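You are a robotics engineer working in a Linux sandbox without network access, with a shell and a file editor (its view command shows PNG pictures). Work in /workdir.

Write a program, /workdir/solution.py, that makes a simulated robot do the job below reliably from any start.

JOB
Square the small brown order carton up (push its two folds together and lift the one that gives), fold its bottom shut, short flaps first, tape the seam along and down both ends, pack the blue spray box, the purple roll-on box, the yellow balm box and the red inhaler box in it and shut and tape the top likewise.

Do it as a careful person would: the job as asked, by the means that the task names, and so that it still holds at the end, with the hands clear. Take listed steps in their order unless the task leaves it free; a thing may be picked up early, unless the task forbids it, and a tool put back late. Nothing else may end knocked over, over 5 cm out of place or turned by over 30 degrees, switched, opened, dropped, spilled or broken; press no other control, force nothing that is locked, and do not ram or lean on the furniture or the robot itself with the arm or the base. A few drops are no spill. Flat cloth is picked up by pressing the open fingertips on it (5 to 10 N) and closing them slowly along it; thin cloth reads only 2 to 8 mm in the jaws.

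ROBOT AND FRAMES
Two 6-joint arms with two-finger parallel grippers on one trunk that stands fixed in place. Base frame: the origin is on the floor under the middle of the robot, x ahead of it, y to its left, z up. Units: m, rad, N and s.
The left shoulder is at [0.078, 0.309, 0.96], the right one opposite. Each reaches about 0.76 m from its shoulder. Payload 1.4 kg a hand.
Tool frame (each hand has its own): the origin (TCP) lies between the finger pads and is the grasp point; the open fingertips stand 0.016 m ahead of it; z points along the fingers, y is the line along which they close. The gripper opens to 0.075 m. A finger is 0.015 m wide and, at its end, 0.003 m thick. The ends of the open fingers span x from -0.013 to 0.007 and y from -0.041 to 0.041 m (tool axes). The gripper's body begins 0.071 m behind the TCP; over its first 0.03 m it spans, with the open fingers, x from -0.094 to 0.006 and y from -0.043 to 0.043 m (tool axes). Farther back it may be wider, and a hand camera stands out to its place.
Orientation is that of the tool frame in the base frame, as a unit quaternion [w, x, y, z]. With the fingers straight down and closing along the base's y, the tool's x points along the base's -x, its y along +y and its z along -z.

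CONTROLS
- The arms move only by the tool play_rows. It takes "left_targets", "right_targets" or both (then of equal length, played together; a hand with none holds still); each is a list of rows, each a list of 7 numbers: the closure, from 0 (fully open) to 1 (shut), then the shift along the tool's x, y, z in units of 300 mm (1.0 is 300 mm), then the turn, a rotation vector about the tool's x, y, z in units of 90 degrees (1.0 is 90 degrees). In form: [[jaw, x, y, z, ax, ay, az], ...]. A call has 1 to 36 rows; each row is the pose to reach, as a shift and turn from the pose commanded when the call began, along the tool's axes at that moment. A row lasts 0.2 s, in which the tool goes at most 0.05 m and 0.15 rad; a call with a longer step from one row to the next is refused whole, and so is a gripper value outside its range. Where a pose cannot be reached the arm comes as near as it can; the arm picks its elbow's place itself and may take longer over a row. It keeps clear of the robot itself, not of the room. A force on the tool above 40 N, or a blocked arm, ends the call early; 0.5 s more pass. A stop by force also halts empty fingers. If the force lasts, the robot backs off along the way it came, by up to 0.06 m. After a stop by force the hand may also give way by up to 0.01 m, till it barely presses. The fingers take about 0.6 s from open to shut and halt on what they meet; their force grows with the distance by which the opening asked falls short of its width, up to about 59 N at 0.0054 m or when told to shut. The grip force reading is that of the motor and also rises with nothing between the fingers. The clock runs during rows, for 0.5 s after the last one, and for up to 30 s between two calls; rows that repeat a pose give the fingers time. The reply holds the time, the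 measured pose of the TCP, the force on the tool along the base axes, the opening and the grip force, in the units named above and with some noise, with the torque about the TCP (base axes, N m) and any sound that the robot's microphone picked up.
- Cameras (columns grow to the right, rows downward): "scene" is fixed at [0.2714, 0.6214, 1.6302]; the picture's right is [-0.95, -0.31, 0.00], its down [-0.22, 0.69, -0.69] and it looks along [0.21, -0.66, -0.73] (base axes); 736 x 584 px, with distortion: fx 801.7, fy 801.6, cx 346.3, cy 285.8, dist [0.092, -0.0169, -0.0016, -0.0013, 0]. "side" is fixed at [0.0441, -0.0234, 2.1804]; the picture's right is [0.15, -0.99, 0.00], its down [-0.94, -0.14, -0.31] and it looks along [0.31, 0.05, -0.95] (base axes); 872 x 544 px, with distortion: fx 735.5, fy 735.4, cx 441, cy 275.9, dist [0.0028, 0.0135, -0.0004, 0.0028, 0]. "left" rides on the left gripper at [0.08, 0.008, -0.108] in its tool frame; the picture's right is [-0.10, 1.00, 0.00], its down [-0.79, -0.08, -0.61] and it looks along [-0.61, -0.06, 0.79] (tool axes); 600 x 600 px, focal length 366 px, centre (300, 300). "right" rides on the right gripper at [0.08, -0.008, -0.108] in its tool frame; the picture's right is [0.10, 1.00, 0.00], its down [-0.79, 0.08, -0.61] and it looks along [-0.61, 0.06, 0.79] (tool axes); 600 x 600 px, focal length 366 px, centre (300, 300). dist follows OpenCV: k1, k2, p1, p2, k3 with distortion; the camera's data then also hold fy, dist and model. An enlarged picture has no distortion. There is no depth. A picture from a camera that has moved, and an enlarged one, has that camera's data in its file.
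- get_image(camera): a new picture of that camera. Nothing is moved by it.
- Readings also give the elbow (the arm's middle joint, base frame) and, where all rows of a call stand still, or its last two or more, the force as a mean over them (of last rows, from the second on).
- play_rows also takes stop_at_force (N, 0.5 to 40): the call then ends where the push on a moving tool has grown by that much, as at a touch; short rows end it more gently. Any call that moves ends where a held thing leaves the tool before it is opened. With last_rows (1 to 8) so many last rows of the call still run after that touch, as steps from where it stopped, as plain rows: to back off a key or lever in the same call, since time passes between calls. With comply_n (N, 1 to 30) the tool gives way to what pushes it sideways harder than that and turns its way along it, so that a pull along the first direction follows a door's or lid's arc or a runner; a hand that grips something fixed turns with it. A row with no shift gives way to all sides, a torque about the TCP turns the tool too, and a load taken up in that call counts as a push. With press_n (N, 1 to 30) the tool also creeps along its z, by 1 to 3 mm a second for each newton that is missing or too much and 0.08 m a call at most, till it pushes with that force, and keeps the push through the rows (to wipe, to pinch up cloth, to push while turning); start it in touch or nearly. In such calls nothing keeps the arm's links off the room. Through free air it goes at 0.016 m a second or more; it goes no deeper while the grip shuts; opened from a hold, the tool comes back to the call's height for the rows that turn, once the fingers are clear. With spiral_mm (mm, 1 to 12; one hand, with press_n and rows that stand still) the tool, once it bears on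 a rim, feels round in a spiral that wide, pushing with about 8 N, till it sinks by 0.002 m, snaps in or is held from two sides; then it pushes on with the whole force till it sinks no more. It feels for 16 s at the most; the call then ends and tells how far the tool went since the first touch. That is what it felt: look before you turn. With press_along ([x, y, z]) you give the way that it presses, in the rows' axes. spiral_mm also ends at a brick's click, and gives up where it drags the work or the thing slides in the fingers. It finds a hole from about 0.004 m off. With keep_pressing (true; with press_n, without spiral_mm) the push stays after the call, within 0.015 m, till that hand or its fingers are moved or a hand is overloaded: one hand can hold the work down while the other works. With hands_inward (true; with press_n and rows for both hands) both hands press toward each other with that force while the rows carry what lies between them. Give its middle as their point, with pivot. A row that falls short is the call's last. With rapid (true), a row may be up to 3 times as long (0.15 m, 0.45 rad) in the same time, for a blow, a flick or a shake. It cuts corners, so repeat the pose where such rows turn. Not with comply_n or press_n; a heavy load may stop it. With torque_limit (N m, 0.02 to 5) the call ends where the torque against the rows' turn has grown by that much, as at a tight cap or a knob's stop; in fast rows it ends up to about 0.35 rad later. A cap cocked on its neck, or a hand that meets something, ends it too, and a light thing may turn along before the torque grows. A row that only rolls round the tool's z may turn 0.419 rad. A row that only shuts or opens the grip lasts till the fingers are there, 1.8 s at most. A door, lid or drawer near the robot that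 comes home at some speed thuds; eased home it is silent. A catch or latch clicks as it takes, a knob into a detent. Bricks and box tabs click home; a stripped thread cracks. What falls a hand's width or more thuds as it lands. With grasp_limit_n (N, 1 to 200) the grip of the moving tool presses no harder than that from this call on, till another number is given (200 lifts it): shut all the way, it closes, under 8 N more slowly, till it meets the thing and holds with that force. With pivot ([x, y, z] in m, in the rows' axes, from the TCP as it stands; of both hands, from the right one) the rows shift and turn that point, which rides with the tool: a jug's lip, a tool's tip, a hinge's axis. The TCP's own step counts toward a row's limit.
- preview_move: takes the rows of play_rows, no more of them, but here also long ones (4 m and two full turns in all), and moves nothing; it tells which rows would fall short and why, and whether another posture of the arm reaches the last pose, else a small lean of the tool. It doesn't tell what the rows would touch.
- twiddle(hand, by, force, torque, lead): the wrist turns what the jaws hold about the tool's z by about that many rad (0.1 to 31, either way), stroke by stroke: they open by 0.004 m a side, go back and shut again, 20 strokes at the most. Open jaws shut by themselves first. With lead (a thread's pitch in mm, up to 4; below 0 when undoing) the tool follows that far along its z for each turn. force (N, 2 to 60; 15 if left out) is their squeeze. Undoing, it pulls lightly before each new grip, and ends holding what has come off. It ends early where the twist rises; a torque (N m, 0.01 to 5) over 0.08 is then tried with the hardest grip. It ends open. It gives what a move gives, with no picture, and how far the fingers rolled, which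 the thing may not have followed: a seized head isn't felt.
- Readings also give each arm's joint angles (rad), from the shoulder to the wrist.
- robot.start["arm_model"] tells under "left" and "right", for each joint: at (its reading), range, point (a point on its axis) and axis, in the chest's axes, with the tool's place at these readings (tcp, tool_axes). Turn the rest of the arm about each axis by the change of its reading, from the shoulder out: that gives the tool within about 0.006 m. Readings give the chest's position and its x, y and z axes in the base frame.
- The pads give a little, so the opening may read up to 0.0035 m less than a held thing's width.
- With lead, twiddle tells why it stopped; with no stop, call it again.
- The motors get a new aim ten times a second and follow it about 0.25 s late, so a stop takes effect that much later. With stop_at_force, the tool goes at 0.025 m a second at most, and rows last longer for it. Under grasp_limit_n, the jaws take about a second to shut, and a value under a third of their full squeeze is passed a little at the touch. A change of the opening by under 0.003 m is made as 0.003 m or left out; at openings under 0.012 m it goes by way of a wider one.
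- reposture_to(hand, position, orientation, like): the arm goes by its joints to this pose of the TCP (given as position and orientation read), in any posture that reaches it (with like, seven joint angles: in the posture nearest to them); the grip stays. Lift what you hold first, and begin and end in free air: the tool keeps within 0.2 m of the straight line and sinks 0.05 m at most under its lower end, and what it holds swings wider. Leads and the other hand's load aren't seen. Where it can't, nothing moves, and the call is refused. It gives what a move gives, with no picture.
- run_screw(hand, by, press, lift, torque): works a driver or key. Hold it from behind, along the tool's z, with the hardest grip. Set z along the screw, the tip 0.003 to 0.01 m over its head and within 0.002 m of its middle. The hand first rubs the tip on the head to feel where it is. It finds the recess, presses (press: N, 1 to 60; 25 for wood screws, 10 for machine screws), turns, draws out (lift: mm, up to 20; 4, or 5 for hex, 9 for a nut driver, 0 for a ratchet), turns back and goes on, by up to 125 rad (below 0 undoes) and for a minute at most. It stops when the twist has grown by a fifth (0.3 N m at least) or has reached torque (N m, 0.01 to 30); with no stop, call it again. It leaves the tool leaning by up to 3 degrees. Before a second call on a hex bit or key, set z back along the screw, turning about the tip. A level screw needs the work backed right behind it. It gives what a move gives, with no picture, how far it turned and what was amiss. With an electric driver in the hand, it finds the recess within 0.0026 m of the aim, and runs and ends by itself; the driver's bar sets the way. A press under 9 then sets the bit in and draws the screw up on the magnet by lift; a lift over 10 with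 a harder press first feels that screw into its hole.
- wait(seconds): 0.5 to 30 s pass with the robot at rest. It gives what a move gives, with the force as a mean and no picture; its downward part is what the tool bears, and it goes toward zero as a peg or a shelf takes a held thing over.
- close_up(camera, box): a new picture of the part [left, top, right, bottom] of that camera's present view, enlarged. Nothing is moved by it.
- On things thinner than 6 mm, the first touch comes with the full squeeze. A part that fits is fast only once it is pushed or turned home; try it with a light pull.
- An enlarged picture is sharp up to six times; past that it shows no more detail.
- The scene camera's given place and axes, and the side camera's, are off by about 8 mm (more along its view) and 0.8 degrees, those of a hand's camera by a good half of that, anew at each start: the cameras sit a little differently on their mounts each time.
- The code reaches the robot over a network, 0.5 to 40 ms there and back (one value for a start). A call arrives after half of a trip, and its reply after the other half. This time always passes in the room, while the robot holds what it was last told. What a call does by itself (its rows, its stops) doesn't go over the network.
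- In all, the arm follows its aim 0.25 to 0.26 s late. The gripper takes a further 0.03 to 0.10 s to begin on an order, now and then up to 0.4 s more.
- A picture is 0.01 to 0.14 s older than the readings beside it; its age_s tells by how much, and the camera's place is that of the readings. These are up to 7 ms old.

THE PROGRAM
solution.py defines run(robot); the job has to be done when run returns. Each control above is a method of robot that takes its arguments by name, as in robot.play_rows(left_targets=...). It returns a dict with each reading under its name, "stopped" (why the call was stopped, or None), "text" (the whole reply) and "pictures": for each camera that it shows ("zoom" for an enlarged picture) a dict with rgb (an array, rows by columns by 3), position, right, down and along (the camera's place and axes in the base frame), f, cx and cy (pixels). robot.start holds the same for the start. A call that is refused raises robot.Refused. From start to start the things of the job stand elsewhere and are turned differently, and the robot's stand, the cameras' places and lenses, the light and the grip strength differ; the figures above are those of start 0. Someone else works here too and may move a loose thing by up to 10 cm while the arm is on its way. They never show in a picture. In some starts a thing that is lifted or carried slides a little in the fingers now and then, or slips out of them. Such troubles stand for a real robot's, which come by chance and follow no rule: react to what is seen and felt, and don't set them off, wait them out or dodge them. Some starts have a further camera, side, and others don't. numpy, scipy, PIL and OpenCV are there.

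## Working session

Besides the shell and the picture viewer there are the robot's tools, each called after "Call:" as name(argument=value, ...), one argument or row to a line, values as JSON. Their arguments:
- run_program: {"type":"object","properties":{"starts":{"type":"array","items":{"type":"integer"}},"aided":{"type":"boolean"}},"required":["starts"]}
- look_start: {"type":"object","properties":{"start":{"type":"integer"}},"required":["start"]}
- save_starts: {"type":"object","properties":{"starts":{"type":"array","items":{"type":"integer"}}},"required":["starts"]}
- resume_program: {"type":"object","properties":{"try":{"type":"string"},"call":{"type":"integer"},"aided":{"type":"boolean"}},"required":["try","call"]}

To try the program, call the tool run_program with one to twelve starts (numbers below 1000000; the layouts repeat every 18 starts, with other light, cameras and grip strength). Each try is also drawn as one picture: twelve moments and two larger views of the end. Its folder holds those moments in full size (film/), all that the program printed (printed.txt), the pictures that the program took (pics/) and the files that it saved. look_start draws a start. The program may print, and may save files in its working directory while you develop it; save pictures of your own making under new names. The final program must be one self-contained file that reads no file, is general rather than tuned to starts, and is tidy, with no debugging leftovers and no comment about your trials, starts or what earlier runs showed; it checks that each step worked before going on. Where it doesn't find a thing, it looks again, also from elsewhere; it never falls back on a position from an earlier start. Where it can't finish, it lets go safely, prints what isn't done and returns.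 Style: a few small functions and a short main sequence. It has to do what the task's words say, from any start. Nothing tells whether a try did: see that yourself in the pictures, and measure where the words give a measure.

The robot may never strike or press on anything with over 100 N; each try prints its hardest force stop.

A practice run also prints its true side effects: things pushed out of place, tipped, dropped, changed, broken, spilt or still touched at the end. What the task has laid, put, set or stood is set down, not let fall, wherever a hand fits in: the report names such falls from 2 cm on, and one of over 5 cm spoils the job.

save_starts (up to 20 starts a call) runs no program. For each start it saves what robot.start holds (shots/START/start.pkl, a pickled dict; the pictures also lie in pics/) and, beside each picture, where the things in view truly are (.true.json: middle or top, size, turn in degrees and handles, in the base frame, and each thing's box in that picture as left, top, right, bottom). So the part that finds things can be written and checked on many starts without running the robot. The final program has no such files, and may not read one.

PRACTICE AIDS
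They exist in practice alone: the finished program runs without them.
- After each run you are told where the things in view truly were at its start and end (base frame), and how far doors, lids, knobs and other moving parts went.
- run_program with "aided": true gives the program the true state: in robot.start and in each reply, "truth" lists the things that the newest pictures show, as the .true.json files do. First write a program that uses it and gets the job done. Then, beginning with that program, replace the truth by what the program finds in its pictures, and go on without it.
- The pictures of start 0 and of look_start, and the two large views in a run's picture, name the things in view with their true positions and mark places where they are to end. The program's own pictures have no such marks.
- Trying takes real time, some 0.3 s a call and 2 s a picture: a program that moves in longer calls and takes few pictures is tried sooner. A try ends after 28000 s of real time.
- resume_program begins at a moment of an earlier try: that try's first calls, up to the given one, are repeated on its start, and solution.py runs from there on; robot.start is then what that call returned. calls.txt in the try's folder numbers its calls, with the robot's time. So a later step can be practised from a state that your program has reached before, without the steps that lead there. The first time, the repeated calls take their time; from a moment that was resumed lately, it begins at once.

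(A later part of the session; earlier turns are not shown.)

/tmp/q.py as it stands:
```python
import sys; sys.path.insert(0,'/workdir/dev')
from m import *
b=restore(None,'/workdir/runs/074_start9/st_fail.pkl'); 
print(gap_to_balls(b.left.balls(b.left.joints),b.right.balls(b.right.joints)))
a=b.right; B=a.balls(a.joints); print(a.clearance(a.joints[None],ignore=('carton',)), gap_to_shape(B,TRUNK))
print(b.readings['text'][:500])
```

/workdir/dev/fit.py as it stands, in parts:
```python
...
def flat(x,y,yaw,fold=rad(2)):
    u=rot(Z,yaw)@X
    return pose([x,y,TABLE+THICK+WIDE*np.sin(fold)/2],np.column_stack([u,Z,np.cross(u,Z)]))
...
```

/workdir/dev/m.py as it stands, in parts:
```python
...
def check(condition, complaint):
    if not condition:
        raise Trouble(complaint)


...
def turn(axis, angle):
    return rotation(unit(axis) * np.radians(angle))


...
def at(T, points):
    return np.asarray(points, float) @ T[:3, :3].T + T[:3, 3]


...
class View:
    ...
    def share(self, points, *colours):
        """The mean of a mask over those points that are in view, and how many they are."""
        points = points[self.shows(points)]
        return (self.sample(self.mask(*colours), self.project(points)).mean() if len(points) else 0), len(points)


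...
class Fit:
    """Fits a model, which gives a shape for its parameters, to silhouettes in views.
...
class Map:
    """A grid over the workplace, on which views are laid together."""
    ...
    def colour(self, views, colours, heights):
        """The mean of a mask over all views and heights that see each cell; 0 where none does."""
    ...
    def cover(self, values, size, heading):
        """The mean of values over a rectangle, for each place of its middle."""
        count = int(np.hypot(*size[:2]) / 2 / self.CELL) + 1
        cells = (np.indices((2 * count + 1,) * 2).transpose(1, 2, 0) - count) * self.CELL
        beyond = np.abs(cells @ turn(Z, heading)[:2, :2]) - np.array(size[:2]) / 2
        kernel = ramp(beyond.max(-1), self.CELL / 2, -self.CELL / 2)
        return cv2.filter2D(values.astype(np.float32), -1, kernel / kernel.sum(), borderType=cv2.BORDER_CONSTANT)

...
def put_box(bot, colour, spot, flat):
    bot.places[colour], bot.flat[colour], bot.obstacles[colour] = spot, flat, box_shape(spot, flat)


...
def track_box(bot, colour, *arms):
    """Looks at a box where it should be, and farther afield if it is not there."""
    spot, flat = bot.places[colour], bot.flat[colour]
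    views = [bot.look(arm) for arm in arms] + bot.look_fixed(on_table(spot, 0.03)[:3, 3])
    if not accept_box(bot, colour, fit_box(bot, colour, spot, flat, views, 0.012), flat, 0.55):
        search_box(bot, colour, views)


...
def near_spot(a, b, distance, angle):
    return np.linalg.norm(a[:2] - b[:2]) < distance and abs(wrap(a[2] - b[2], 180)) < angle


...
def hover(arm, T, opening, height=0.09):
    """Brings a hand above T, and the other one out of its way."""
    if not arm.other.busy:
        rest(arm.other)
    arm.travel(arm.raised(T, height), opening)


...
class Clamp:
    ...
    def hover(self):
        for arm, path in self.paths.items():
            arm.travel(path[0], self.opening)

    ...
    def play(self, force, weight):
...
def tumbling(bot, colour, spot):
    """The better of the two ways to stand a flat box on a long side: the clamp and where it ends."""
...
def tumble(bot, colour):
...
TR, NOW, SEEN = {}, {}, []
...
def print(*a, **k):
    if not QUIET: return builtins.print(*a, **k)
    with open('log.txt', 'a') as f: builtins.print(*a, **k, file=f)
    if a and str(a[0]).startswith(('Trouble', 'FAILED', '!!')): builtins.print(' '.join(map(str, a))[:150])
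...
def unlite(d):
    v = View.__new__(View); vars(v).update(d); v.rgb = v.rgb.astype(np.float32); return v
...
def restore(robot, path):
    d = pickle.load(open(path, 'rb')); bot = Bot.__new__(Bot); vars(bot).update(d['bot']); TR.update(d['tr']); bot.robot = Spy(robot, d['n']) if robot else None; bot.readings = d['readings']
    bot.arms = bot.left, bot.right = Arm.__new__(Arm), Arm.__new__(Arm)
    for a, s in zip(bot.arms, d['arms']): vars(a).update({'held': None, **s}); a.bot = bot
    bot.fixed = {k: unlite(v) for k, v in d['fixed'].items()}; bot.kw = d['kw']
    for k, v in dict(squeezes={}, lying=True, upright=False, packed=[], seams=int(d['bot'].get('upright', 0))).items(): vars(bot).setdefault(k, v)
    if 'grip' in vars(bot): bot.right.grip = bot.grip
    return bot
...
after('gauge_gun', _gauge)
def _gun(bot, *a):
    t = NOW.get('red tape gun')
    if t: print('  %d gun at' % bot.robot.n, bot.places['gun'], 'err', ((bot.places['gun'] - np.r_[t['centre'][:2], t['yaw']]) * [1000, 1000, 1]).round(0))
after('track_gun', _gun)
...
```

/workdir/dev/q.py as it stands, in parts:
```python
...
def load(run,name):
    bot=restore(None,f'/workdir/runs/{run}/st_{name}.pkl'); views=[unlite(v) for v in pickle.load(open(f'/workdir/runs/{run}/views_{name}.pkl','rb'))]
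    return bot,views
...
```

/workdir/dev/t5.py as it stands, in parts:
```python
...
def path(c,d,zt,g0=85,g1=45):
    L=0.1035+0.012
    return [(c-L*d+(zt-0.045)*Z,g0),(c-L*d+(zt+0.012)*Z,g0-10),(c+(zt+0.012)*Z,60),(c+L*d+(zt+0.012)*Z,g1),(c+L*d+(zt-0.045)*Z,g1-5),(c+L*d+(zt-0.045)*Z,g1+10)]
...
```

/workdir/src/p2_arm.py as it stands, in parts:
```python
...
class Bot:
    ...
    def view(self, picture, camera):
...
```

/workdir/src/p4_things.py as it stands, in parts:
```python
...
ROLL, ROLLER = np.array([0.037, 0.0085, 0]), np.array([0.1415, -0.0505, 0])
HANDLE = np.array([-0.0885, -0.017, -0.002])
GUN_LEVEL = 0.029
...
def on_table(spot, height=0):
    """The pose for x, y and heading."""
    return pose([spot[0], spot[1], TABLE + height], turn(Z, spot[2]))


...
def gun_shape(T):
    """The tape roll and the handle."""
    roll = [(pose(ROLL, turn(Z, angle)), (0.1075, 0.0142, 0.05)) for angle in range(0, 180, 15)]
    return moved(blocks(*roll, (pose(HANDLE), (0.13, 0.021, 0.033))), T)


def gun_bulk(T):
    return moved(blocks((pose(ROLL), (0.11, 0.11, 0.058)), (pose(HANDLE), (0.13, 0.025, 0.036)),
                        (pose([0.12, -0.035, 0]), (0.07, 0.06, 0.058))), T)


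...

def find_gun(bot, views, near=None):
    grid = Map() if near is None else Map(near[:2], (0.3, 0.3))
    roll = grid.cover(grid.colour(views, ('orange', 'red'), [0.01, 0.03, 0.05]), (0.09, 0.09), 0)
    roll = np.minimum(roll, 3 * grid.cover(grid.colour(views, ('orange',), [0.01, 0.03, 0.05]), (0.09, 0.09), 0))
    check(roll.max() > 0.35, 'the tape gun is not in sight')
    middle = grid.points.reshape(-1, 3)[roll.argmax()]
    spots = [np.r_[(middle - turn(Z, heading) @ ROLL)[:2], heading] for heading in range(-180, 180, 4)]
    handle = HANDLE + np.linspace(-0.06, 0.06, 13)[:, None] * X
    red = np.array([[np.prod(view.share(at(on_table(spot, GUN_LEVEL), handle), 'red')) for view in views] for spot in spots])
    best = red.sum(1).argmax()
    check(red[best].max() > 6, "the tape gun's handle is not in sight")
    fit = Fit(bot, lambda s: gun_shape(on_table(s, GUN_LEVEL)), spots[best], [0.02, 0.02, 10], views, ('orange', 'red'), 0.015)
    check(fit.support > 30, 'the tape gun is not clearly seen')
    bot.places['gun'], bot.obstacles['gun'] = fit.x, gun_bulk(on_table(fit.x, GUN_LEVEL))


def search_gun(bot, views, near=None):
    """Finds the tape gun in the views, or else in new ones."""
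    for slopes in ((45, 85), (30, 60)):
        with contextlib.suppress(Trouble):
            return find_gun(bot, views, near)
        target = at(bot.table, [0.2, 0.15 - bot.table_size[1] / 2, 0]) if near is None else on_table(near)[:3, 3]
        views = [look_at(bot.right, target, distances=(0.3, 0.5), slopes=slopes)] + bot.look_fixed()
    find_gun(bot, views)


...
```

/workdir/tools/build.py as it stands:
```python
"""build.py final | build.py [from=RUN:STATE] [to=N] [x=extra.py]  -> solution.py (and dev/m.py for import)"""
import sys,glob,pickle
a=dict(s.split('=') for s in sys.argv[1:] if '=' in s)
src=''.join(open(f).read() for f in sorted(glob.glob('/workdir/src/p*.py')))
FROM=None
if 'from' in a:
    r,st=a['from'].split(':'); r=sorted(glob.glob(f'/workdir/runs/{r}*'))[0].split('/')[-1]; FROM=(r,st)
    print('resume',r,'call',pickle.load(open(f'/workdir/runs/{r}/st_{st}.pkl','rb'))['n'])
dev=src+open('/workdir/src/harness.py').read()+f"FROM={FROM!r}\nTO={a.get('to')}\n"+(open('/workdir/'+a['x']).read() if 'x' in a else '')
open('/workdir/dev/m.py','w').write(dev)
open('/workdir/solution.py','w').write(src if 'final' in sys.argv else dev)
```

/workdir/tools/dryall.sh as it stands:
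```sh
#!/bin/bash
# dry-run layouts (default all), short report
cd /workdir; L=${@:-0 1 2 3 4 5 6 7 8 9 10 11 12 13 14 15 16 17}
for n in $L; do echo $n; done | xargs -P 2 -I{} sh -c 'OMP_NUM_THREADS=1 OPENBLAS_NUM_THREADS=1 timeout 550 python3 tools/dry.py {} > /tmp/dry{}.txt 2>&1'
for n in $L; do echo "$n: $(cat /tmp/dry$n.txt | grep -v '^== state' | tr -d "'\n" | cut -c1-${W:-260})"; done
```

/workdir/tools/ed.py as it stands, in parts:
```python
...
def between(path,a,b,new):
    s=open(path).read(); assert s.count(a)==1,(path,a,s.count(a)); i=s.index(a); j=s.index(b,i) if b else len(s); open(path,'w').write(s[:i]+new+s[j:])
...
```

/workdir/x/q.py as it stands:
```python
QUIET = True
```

```bash
cd /workdir; cat > /tmp/e.py <<'E'
import sys; sys.path.insert(0,'tools'); from ed import *
between(p4, 'def find_gun(bot', 'def search_gun', '''def gun_candidates(views, near):
    """Rough spots of the tape gun: the orange roll's place, and the red handle's way from there."""
    grid = Map() if near is None else Map(near[:2], (0.3, 0.3))
    roll = grid.cover(grid.colour(views, ('orange', 'red'), [0.01, 0.03, 0.05]), (0.09, 0.09), 0)
    roll = np.minimum(roll, 3 * grid.cover(grid.colour(views, ('orange',), [0.01, 0.03, 0.05]), (0.09, 0.09), 0))
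    middle = grid.points.reshape(-1, 3)[roll.argmax()]
    spots = [np.r_[(middle - turn(Z, heading) @ ROLL)[:2], heading] for heading in range(-180, 180, 4)]
    handle = HANDLE + np.linspace(-0.06, 0.06, 13)[:, None] * X
    red = np.array([[np.prod(view.share(at(on_table(spot, GUN_LEVEL), handle), 'red')) for view in views] for spot in spots])
    best = red.sum(1).argmax()
    return [spots[best]] * bool(roll.max() > 0.35 and red[best].max() > 4) + [near] * (near is not None)


def find_gun(bot, views, near=None):
    fits = [Fit(bot, lambda s: gun_shape(on_table(s, GUN_LEVEL)), spot, [0.02, 0.02, 10], views, ('orange', 'red'), 0.015)
            for spot in gun_candidates(views, near)]
    fits = [fit for fit in fits if fit.support > 30 and fit.quality > 0.45 and (fit.doubt < [0.003, 0.003, 2]).all()]
    check(fits, 'the tape gun is not clearly seen')
    spot = max(fits, key=lambda fit: fit.support * fit.quality).x
    bot.places['gun'], bot.obstacles['gun'] = spot, gun_bulk(on_table(spot, GUN_LEVEL))


''')
sub(H, "def _gun(bot, *a):\n    t = NOW.get('red tape gun')\n    if t: print('  %d gun at' % bot.robot.n, bot.places['gun'], 'err', ((bot.places['gun'] - np.r_[t['centre'][:2], t['yaw']]) * [1000, 1000, 1]).round(0))",
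 "FITS = []\n_fi = Fit.__init__\ndef _fi2(s, *a, **k): _fi(s, *a, **k); FITS.append((round(s.quality, 2), s.support, *(s.doubt[:3] * [1000, 1000, 1]).round(1).tolist())); del FITS[:-2]\nFit.__init__ = _fi2\ndef _gun(bot, *a):\n    t = NOW.get('red tape gun')\n    if t: print('  %d gun at' % bot.robot.n, bot.places['gun'], 'err', ((bot.places['gun'] - np.r_[t['centre'][:2], t['yaw']]) * [1000, 1000, 1]).round(0), *FITS)")
E
python3 /tmp/e.py; python3 tools/build.py > /dev/null; grep -n "def survey" -B2 -A22 src/p4_things.py; cat > /tmp/a.py <<'E'
import sys,glob,os; sys.path.insert(0,'/workdir/dev')
from q import *
def test(bot,views,near,tag):
    t=np.r_[TR['red tape gun']['centre'][:2],TR['red tape gun']['yaw']]
    for s in gun_candidates(views,near):
        f=Fit(bot, lambda s: gun_shape(on_table(s, GUN_LEVEL)), s, [0.02, 0.02, 10], views, ('orange', 'red'), 0.015)
        print(tag,[v.camera for v in views],((f.x-t)*[1000,1000,1]).round(0),'q%.2f'%f.quality,f.hits,f.totals,(f.doubt*[1000,1000,1]).round(1))
bot,views=load('116_start5','c552')
for vs in (views[:3],views[3:],views[1:3]):
    test(bot,vs,bot.places['gun'],'bad'); test(bot,vs,np.array([.386,-.534,44.9]),'good')
for d in sorted(glob.glob('/workdir/runs/11[56]_start*')):
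    bot=restore(None,d+'/st_2.pkl'); views=[unlite(v) for v in pickle.load(open(d+'/views_survey.pkl','rb'))]
    if 'red tape gun' in TR: test(bot,views,None,d[-10:])
E
python3 /tmp/a.py
```

```text
366-
367-
368:def survey(bot):
369-    """Finds the table, the leaflet, the tape gun and the boxes."""
370-    carton, views = on_table(bot.places['carton']), bot.look_fixed()
371-    for arm in bot.arms:
372-        target = np.r_[0.9 * bot.places['carton'][0], carton[1, 3] - 0.33 * arm.side, TABLE]
373-        for q in varied(viewpoints(arm, target, (0.33, 0.45), (45, 85)), arm.aim, 3 - arm.side):
374-            arm.travel(arm.tool(q))
375-            views.append(bot.look(arm))
376-        rest(arm)
377-    find_table(bot, views)
378-    search_gun(bot, views)
379-    for colour in [colour for colour in BOXES if not find_box(bot, colour, views)]:
380-        search_box(bot, colour, views)
381-    del bot.obstacles['unknown']
382-
383-
bad ['right', 'scene', 'side'] [-10. -13.   0.] q0.45 [41, 0, 3] [76, 6, 15] [1.2 1.2 0.3]
bad ['right', 'scene', 'side'] [-33. -34.  -0.] q0.34 [28, 0, 12] [91, 0, 26] [1.7 1.2 0.5]
good ['right', 'scene', 'side'] [-4. -3.  0.] q0.52 [55, 1, 11] [81, 13, 36] [0.8 1.1 0.3]
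good ['right', 'scene', 'side'] [-3. -0.  1.] q0.75 [73, 14, 14] [84, 14, 36] [0.7 0.6 0.3]
bad ['right', 'scene', 'side'] [-27. -28.   0.] q0.22 [20, 0, 13] [100, 0, 52] [1.5 1.1 0.5]
good ['right', 'scene', 'side'] [-3. -0.  1.] q0.86 [88, 0, 89] [114, 0, 93] [0.8 0.6 0.3]
good ['right', 'scene', 'side'] [-3. -0.  1.] q0.86 [88, 0, 89] [114, 0, 93] [0.8 0.6 0.3]
bad ['scene', 'side'] [-29. -31.  -1.] q0.50 [0, 12] [0, 24] [16.7  8.9  9.4]
good ['scene', 'side'] [-4.  0.  1.] q0.53 [15, 13] [15, 38] [1.1 0.9 1.8]
115_start0 ['scene', 'side', 'left', 'left', 'left', 'left', 'right', 'right'] [-4. -1.  0.] q0.92 [103, 106, 38, 0, 0, 0, 91, 98] [108, 106, 38, 0, 0, 0, 108, 114] [0.6 0.7 0.2]
115_start1 ['scene', 'side', 'left', 'left', 'left', 'left', 'right', 'right'] [ 6. -2.  0.] q0.89 [112, 130, 6, 0, 3, 0, 86, 104] [127, 132, 6, 0, 3, 0, 103, 124] [0.6 0.6 0.2]
15_start13 ['scene', 'side', 'left', 'left', 'left', 'left', 'right', 'right'] [ 5. -2.  0.] q0.86 [24, 104, 0, 0, 0, 0, 69, 75] [29, 119, 0, 0, 0, 0, 81, 87] [0.6 0.5 0.2]
15_start16 ['scene', 'side', 'left', 'left', 'left', 'left', 'right', 'right'] [-1.  2.  0.] q0.89 [127, 16, 0, 0, 81, 0, 84, 120] [140, 16, 0, 0, 97, 0, 103, 126] [0.7 0.7 0.2]
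115_start2 ['scene', 'side', 'left', 'left', 'left', 'left', 'right', 'right'] [10. -2.  0.] q0.87 [12, 95, 3, 0, 0, 0, 97, 86] [12, 102, 3, 0, 0, 0, 117, 101] [0.6 0.5 0.2]
115_start4 ['scene', 'side', 'left', 'left', 'left', 'left', 'right', 'right'] [5. 1. 0.] q0.91 [111, 138, 0, 0, 0, 0, 76, 99] [121, 149, 0, 0, 0, 0, 86, 110] [0.5 0.6 0.2]
116_start0 ['scene', 'side', 'left', 'left', 'left', 'left', 'right', 'right'] [-3. -0.  0.] q0.87 [93, 109, 94, 0, 0, 0, 97, 98] [107, 109, 120, 0, 0, 0, 115, 112] [0.6 0.7 0.2]
16_start13 ['scene', 'side', 'left', 'left', 'left', 'left', 'right', 'right'] [ 5. -2. -0.] q0.87 [23, 100, 0, 0, 0, 62, 77, 77] [29, 112, 0, 0, 0, 70, 89, 91] [0.6 0.5 0.2]
116_start2 ['scene', 'side', 'left', 'left', 'left', 'left', 'right', 'right'] [11. -2. -0.] q0.85 [12, 98, 0, 0, 0, 0, 69, 90] [12, 101, 0, 0, 0, 0, 100, 105] [0.6 0.5 0.2]
116_start4 ['scene', 'side', 'left', 'left', 'left', 'left', 'right', 'right'] [4. 2. 0.] q0.90 [119, 138, 0, 0, 5, 0, 84, 90] [126, 148, 0, 0, 5, 0, 97, 106] [0.5 0.6 0.2]
116_start5 ['scene', 'side', 'left', 'left', 'left', 'left', 'right', 'right'] [-2.  1.  1.] q0.92 [0, 90, 0, 0, 0, 20, 94, 93] [0, 94, 0, 0, 0, 26, 102, 101] [0.7 0.6 0.2]
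116_start6 ['scene', 'side', 'left', 'left', 'left', 'left', 'right', 'right'] [ 6. -0.  1.] q0.87 [105, 59, 10, 0, 0, 32, 97, 78] [116, 76, 10, 0, 0, 43, 100, 94] [0.5 0.5 0.1]
```

```bash
cd /workdir; sed -i 's/fit.support > 30 and fit.quality > 0.45/fit.support > 30 and fit.quality > 0.6/' src/p4_things.py; sed -n 118,258p src/p5_boxes.py; sed -n 1,16p runs/116_start2/log.txt | cut -c1-160
```

```text
            track_flat_carton(bot, arm)
    check(near_spot(bot.places['carton'], goal, 2 * distance, 2 * angle), 'the carton does not follow the hand')


def shift_carton_aside(bot):
    """Makes room in the middle of the table by sliding the carton toward the tape gun."""
    spots = np.array([table_spot(bot, 0.105, y, -90) for y in np.arange(-0.25, 0.1, 0.005)])
    gap, _ = footing(bot, spots, FLAT_CARTON, ('carton',) + BOXES)
    slide_carton(bot, spots[(gap > 0.02).argmax()], 0.015, 5)


class Clamp:
    """A finger pad of each hand on the two ends of a thing's x axis, which rolls between them.

    Only the pads grip, so the jaws are open, and the other finger reaches past the thing's edge.
    frames are the thing's poses along the way and rolls how far it has rolled at each. The
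    hands' paths have two more poses at either end: gap outside the thing, and drawn back.
    """

    def __init__(self, bot, name, shape, contact, frames, rolls, gap, opening):
        self.bot, self.frames, self.opening = bot, np.pad(frames, ((2, 2), (0, 0), (0, 0)), 'edge'), opening
        self.paths, self.pads, self.score = {}, {}, 1
        toward_left = 1 if frames[0][1, 0] > 0 else -1
        for arm in bot.arms:
            tools, pads, costs = clamp_tools(-arm.side * toward_left, tuple(contact), tuple(rolls), gap, opening)
            idle = np.c_[pads * [1, -1, 1], np.ones(len(pads))]
            clear = gap_to_shape(np.einsum('nkij,nj->nki', tools, idle) * [1, 1, 1, 0], shape) > 0.007
            options, pads, costs = self.frames @ tools[clear], pads[clear], costs[clear]
            scores = arm.rate(options, ignore=(name,), opening=opening, touch=moved(shape, self.frames[:, None, None]))
            best = (np.minimum(scores, 0.012) - costs - (scores < 0.003)).argmax()
            self.paths[arm], self.pads[arm] = options[best], pads[best]
            self.score = min(self.score, scores[best] if scores[best] >= 0.003 else -1)
            if self.score < 0:
                return
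        apart = gap_between_arms(*(arm.balls(arm.solve(path)[0], opening) for arm, path in self.paths.items()))
        self.score = min(self.score, apart.min() + 0.004)

    def hover(self):
        for arm, path in self.paths.items():
            arm.travel(path[0], self.opening)

    def squeeze(self, index, force, lift=0, **how):
        """Pushes toward the other hand's pad, since the soft arms would else slip past each other."""
        left, right = (at(arm.place, pad) for arm, pad in self.pads.items())
        axis = self.frames[index][:3, :3] @ self.frames[index - 1][:3, :3].T @ unit(right - left)
        self.bot.move({arm: [path[index]] for arm, path in self.paths.items()}, **how,
                      pushes={arm: (lift / 2 * Z - force * arm.side * axis, pad) for arm, pad in self.pads.items()})

    def play(self, force, weight):
        last = len(self.frames) - 3
        self.bot.move({arm: path[:2] for arm, path in self.paths.items()}, step=0.015)
        self.bot.settle(*self.paths)
        self.bot.move({arm: line(path[1], path[2], 6)[4:5] for arm, path in self.paths.items()}, step=0.004)
        for index in range(2, last + 1):
            self.squeeze(index, force, weight * (2 < index < last), step=0.008 if index > 2 else 0.003, angle=4)
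        self.squeeze(last, 0, step=0.003)
        self.bot.move({arm: path[-2:] for arm, path in self.paths.items()}, step=0.015)


@functools.cache
def clamp_tools(sign, contact, rolls, gap, opening):
    """Ways to hold a pad against an end: the tool in the thing's frames, the touching point and a cost."""
    tools, pads, costs = [], [], []
    points = [(contact + outside * X) * [sign, 1, 1] for outside in (gap, *[0] * len(rolls), gap)]
    for lean, spin in itertools.product((28, 34), (-110, -90, -70, 70, 90, 110)):
        R = facing(90 + 90 * sign, 90 - lean, spin)
        pad = TIP + [0.006, -opening / 2, 0] * np.clip(-5 * sign * R[0], -1, 1)
        for follow, start in itertools.product((1, 0.6, 0.3, 0), range(-75, 46, 15)):
            path = [tip_at(point, turn(X, start + (follow - 1) * roll) @ R, pad)
                    for point, roll in zip(points, (rolls[0], *rolls, rolls[-1]))]
            tools.append([backed(path[0], 0.065), *path, backed(path[-1], 0.05)])
            pads.append(pad)
            costs.append(0.004 * (1 - follow) * (2 if abs(spin) == 90 else 1) + 1e-4 * abs(lean - 34))
    return np.array(tools), np.array(pads), np.array(costs)


def stood_up(spots):
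    """Where flat boxes come to stand when they are rolled to their right."""
    return spots + (BOX[1] + BOX[2]) / 2 * way(spots[..., 2] - 90)


def room_to_stand(bot, colour, spots):
    gap, inside = footing(bot, stood_up(spots), BOX, (colour,))
    return (gap > 0.016) & (inside > 0.04)


def tumbling(bot, colour, spot):
    """The better of the two ways to stand a flat box on a long side: the clamp and where it ends."""
    found, size, rolls = [], box_size(True), (0, 15, 35, 55, 75, 90)
    spots = np.array([spot, spot + [0, 0, 180]])
    for spot in spots[room_to_stand(bot, colour, spots)]:
        start = on_table(spot, size[2] / 2)
        frames = [shifted(turned(start, start[:3, 0], roll, at(start, -size / 2 * [0, 1, 1])), 0.003 * (0 < roll < 90) * Z)
                  for roll in rolls]
        clamp = Clamp(bot, colour, blocks((np.eye(4), size)), (size[0] / 2, 0.024, 0), frames, rolls, 0.012, 0.064)
        found.append((clamp, stood_up(spot)))
    return max(found, key=lambda way_up: way_up[0].score, default=(None, None))


def tumble(bot, colour):
    start = bot.places[colour]
    tumbling(bot, colour, start)[0].hover()
    track_box(bot, colour, *bot.arms)
    if not (bot.flat[colour] and near_spot(bot.places[colour], start, 0.01, 6)):
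        return
    clamp, end = tumbling(bot, colour, bot.places[colour])
    check(clamp and clamp.score > 0, 'the %s box cannot be stood up where it is' % colour)
    clamp.hover()
    clamp.play(3.9, 1.5)
    put_box(bot, colour, end, False)
    track_box(bot, colour, *bot.arms)


def slide_box(bot, arm, colour, spots, grip):
    size = box_size(True)
    hover(arm, on_table(spots[0], size[2]) @ grip, 0.07)
    track_box(bot, colour, arm)
    if bot.flat[colour] and near_spot(bot.places[colour], spots[0], 0.006, 5):
        hover(arm, on_table(spots[0], size[2]) @ grip, 0.07, 0.06)
        slide(arm, colour, size, spots, grip)
        put_box(bot, colour, spots[-1], True)
        track_box(bot, colour, arm)


def slide_to_tumble(bot, colour):
    """A short slide to where a flat box can be stood up well, as the details for slide_box."""
    start, size = bot.places[colour], box_size(True)
    goals = np.array([table_spot(bot, x, y, 0)[:2].tolist() + [heading] for x in np.arange(0.05, 0.3, 0.02)
                      for y in np.arange(-0.1, 0.32, 0.02) for heading in range(30, 151, 15)])
    length = np.maximum(np.linalg.norm((goals - start)[:, :2], axis=1), np.abs(wrap(goals[:, 2] - start[2], 180)) / TURN_RATE['box'])
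    goals = goals[np.argsort(0.4 * length + np.linalg.norm(goals[:, :2] - [0.38, -0.02], axis=1) + np.abs(goals[:, 2] - 90) / 500)]
    gap, _ = footing(bot, goals, size + [0.04, 0, 0], (colour,))
    goals = goals[(gap > 0.006) & np.any([room_to_stand(bot, colour, goals + [0, 0, flip]) for flip in (0, 180)], 0)]
    ways = (next(free_ways(bot, colour, size, goal), None) for goal in goals[:150])
    for spots in itertools.islice((spots for spots in ways if spots is not None), 12):
        clamp, _ = tumbling(bot, colour, spots[-1])
        for arm in bot.arms if clamp and clamp.score > 0.009 and not near_spot(spots[-1], start, 0.012, 6) else ():
            grip = slide_grip(arm, colour, size, spots)
            if grip is not None:
                return arm, colour, spots, grip

  carton err [10.397 -1.183 -0.311]
  fixed ['scene', 'side'] offs [-0.1 -0.2  0.2 -4.1 -0.6  4.2] [-0.2  0.   0.3 -2.2  0.4  0.8]
== 1 get its bearings: call 42 t=88 real 54 cpu 6
  table [ 0.238 -0.212  0.   ] [0.52 0.98]
  blue[11 -2 -0]   purple[11 -3 -1]   yellow[11 -2 -1]   red[11 -2 -0]   leaflet[11 -3 -0]   gun[11 -2 -0] 
== 2 find the things: call 59 t=129 real 79 cpu 22
  carton err [ 8.594 -2.533  0.204]
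  fixed ['scene', 'side'] offs [ 0.1  0.2 -0.  -4.1 -0.6  4.6] [-0.1  0.   0.3 -2.2  0.4  0.7]
== 3 slide the carton aside: call 79 t=171 real 20 cpu 2
!! call 85 store_boxes:1626 tumble:1434
Trouble: the red box cannot be stood up where it is
  103 found carton [  0.343  -0.304 -85.725] lying fold 2 [0. 0. 0. 0.] T [0.328, -0.227, 0.742] yaw -86.0 tilt 0 
  105 gun at [ 0.458 -0.573 10.249] err [ 9. -2.  0.]
  134 slide_box left red [ 0.35  -0.011 85.814] flat 14s
  159 tumble red [  0.288  -0.005 263.036]  20s
  184 carry_box right red [  0.64   -0.453 179.835]  21s
```

```bash
cd /workdir; sed -n 84,172p src/p6_square.py; sed -n 18,32p runs/116_start6/log.txt | cut -c1-200; sed -n 355,368p runs/116_start6/calls.txt | tr '\n' ';'
```

```text
    return arm.choose(options, costs, ignore=('carton', 'table'), opening=opening,
                      touch=joined([arm.bot.obstacles['table'], *touch]))


def feel_table(arm, T, outward):
    """Brings the fingertips down on the table a little outward of T; gives T at the height felt."""
    beside = shifted(T, 0.015 * outward)
    arm.travel(arm.raised(shifted(beside, 0.01 * outward), 0.035), 0)
    arm.move(shifted(beside, 0.012 * Z))
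    arm.settle()
    arm.press(-3 * Z, shifted(beside, -0.002 * Z), step=0.003)
    return shifted(T, (arm.place - T)[2, 3] * Z)


def back_left_fold(bot):
    """The left fingertips become a stop for the left fold."""
    front = front_wall(bot)
    leaning = lying_carton(lying_spot(front, 103), 103)
    stop = fold_tool(bot.left, front, [-LONG / 2 * X], (-52, -47), (15, -15, 30, -30), touch=[leaning])[0]
    stop = feel_table(bot.left, stop, -front[:3, 0])
    bot.left.press(-2 * Z, shifted(stop, -0.006 * front[:3, 0]), step=0.003)
    return stop


def push_folds(bot, height):
    """Pushes the folds together and lifts the right one, whose fingertip starts at height."""
    (left, right), front, folds = bot.arms, front_wall(bot), (2, 10, 20, 30, 45, 60)
    u, lifts = front[:3, 0], fold_tool(right, front, [right_fold(fold) for fold in folds], (30, 22), (15, -15, 30, -30))
    stop = back_left_fold(bot)
    level = feel_table(right, shifted(lifts[0], -right_fold(2)[2] * Z), u)
    lifts = {fold: shifted(T, ((level - lifts[0])[2, 3] + height) * Z) for fold, T in zip(folds, lifts)}
    right.press(0 * Z, shifted(lifts[2], 0.015 * u), shifted(lifts[2], 0.008 * u), step=0.003)
    right.settle(tolerance=0.0007)

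    def push(fold, force):
        bot.move({left: [stop], right: [lifts[fold]]}, step=0.005, angle=3, pushes={
            left: (force * u - 3 * Z, TIP), right: (-force * (u + np.tan(np.radians(0.55 * (fold - 2))) * Z), TIP)})

    for fold, force in ((2, 3), (2, 8), (2, 13), (2, 18), (10, 19), (20, 17), (30, 13)):
        push(fold, force)
    gives = np.linalg.norm(at(right.place, TIP) - at(left.place, TIP)) < LONG + WIDE - 0.002
    for fold, force in ((45, 9), (60, 7), (45, 3)) if gives else ((20, 13), (10, 13), (2, 8)):
        push(fold, force)
    away = {left: shifted(stop, -0.04 * u + 0.003 * Z), right: shifted(right.goal, 0.06 * u)}
    bot.move({arm: [T, arm.raised(T, 0.06)] for arm, T in away.items()}, step=0.012,
             pushes={arm: (0 * Z, TIP) for arm in bot.arms})
    put_lying_carton(bot, lying_spot(front, 25 if gives else 2), 25 if gives else 2)


def overfold(bot, seconds):
    """Takes the walls far past square and holds them there, since their creases spring back.

    The right fingers straddle the right fold. Past square they press it down, and the left
    hand gets out of the way.
    """
    (left, right), front, opening = bot.arms, front_wall(bot), 0.02
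    folds = [bot.fold] + [fold for fold in (40, 55, 70, 85) if fold > bot.fold + 5] + [100, 112, 124, 135]
    points = [right_fold(fold) - 0.018 * X + (CARD + np.interp(fold, (60, 90), (0.004, 0))) * Z for fold in folds]
    upper_tip = TIP + opening / 2 * Y
    path = fold_tool(right, front, points, (30, 38, 22), (0, 15, -15), upper_tip, opening)
    u, stop = front[:3, 0], back_left_fold(bot)
    right.travel(shifted(path[0], 0.02 * u + 0.03 * Z), opening)
    right.move(shifted(path[0], 0.01 * u + 0.002 * Z), step=0.008)
    right.settle()
    for fold, T in zip(folds, path):
        inward, down = np.interp(fold, (85, 100, 112), (4, 3, 2)), np.interp(fold, (70, 100, 112, 135), (0, 9, 8, 2))
        backing = (stop, inward * u - 3 * Z) if fold < 105 else (shifted(stop, -0.002 * (fold - 85) * u + 0.006 * Z), 0 * Z)
        bot.move({left: [backing[0]], right: [T]}, step=0.006,
                 pushes={left: (backing[1], TIP), right: (-inward * u - down * Z, upper_tip)})
    left.move(left.raised(shifted(left.goal, -0.04 * u), 0.08))
    for _ in range(seconds // 10):
        bot.wait(10)
    right.press(0 * Z, *path[-2:-5:-1], point=upper_tip, step=0.01)
    right.move(right.raised(shifted(path[-4], 0.05 * u), 0.04), step=0.012)
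    put_lying_carton(bot, lying_spot(front, 85), 85)


def square_carton(bot):
    heights, times = [0.008, 0.0095, 0.007, 0.011], [20, 40, 80, 120, 120]
    while bot.fold < 87 and heights and times:
        if bot.fold < 10:
            bring_carton_back(bot)
            push_folds(bot, heights.pop(0))
        else:
            overfold(bot, times.pop(0))
        bot.wait(2)
        track_lying_carton(bot, *bot.arms)
    check(82 < bot.fold < 98, 'the carton does not stay square')

  296 carry_box left blue [  0.405  -0.02  179.673]  18s
  321 carry_box right blue [  0.672  -0.396 180.605]  19s
  blue[5 -1 -0]   purple[5 -0 -0]   yellow[5 -1 0]   red[5 -0 -0]   leaflet[2 -0 0]   gun[8 1 0] 
== 4 stand the boxes aside: call 321 t=466 real 181 cpu 14
   NOTE 362 ['stopped in row 3 (left hand): the force on the tool passed its limit at 40 N (the readings are from after the stop); the commanded pose is now the mea']
!! call 364 square_carton:1795 push_folds:1752 push:1748 send:490 take:500
Trouble: a move ended early: stopped in row 3 (left hand): the force on the tool passed its limit at 40 N (the readings are from after the stop); the commanded pose is now the measured one
  384 found carton [  0.45   -0.227 -97.655] lying fold 2 [0. 0. 0. 0.] T [0.457, -0.152, 0.742] yaw -98.0 tilt 0 
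  444 lying: fold 21.1 (true 21.0) err [ 4. -0. -0.] at [   0.443   -0.199 -100.365]
  474 lying: fold 92.4 (true 92.7) err [ 4.  0. -0.] at [   0.456   -0.125 -100.148]
== 5 square the carton: call 474 t=695 real 122 cpu 12
  479 lying: fold 92.4 (true 92.7) err [ 4.  1. -0.] at [   0.456   -0.124 -100.111]
  494 carton [  0.429  -0.165 131.332] fold 90 [-1. -0. -0. -0.] err [4. 1. 0.]  90 lw90 rw90 q 0.90 [156, 67, 232]
== 6 stand it up: call 494 t=727 real 20 cpu 3
  500 carton [  0.429  -0.165 131.178] fold 90 [-1. -0. -0. -0.] err [4. 0. 0.]  90 lw90 rw90 q 0.87 [52, 86, 138, 280]
355 509.1 s play_rows;356 511.1 s play_rows;357 513.8 s play_rows;358 514.6 s play_rows;359 515.3 s play_rows;360 516.0 s play_rows;361 517.4 s play_rows;362 518.6 s play_rows;363 519.4 s reposture_to;364 520.1 s reposture_to;365 521.3 s play_rows;366 522.0 s play_rows;367 523.0 s play_rows;368 524.7 s play_rows;
```

```bash
cd /workdir; cat > /tmp/e.py <<'E'
import sys; sys.path.insert(0,'tools'); from ed import *
between(p5, "def tumble(bot, colour):", "def slide_box", '''def tumble(bot, colour):
    """Stands a flat box up, if a close look confirms that this can be done where it lies."""
    start = bot.places[colour]
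    tumbling(bot, colour, start)[0].hover()
    track_box(bot, colour, *bot.arms)
    clamp, end = tumbling(bot, colour, bot.places[colour])
    if bot.flat[colour] and near_spot(bot.places[colour], start, 0.01, 6) and clamp and clamp.score > 0:
        clamp.hover()
        clamp.play(3.9, 1.5)
        put_box(bot, colour, end, False)
        track_box(bot, colour, *bot.arms)


''')
E
python3 /tmp/e.py; python3 tools/build.py; time W=300 tools/dryall.sh 3 8 9 13; python3 tools/build.py x=x/q.py
```

```text
3: t=1562 calls=645 hands/play:1393=-1 trunkR/let_go^:1553=4 trunkR/set_box_down^:1562=4
8: t=1571 calls=649 hands/play:1393=-5 gunR/pick_gun:2202=-1 gunR/pick_gun^:2202=-1 trunkL/fold_short_flaps^:2058=1 redR/feel_table:1733=4 redR/push_folds:1754=4
9: t=1506 calls=611 trunkL/fold_short_flaps^:2058=-2 hands/play:1393=1 trunkR/set_box_down^:1560=1 trunkR/let_go^:1553=1 trunkL/approach^:1888=2 redR/pick_box:1533=3 trunkR/tape_far_half:2351=3 trunkR/tape_far_half^:2351=3 trunkR/roll:2288=3 trunkR/roll^:2288=3
13: t=1563 calls=640 purpleR/pick_box:1533=1 purpleR/pick_box^:1525=3
real	2m16.057s
user	4m1.035s
sys	0m15.989s
```

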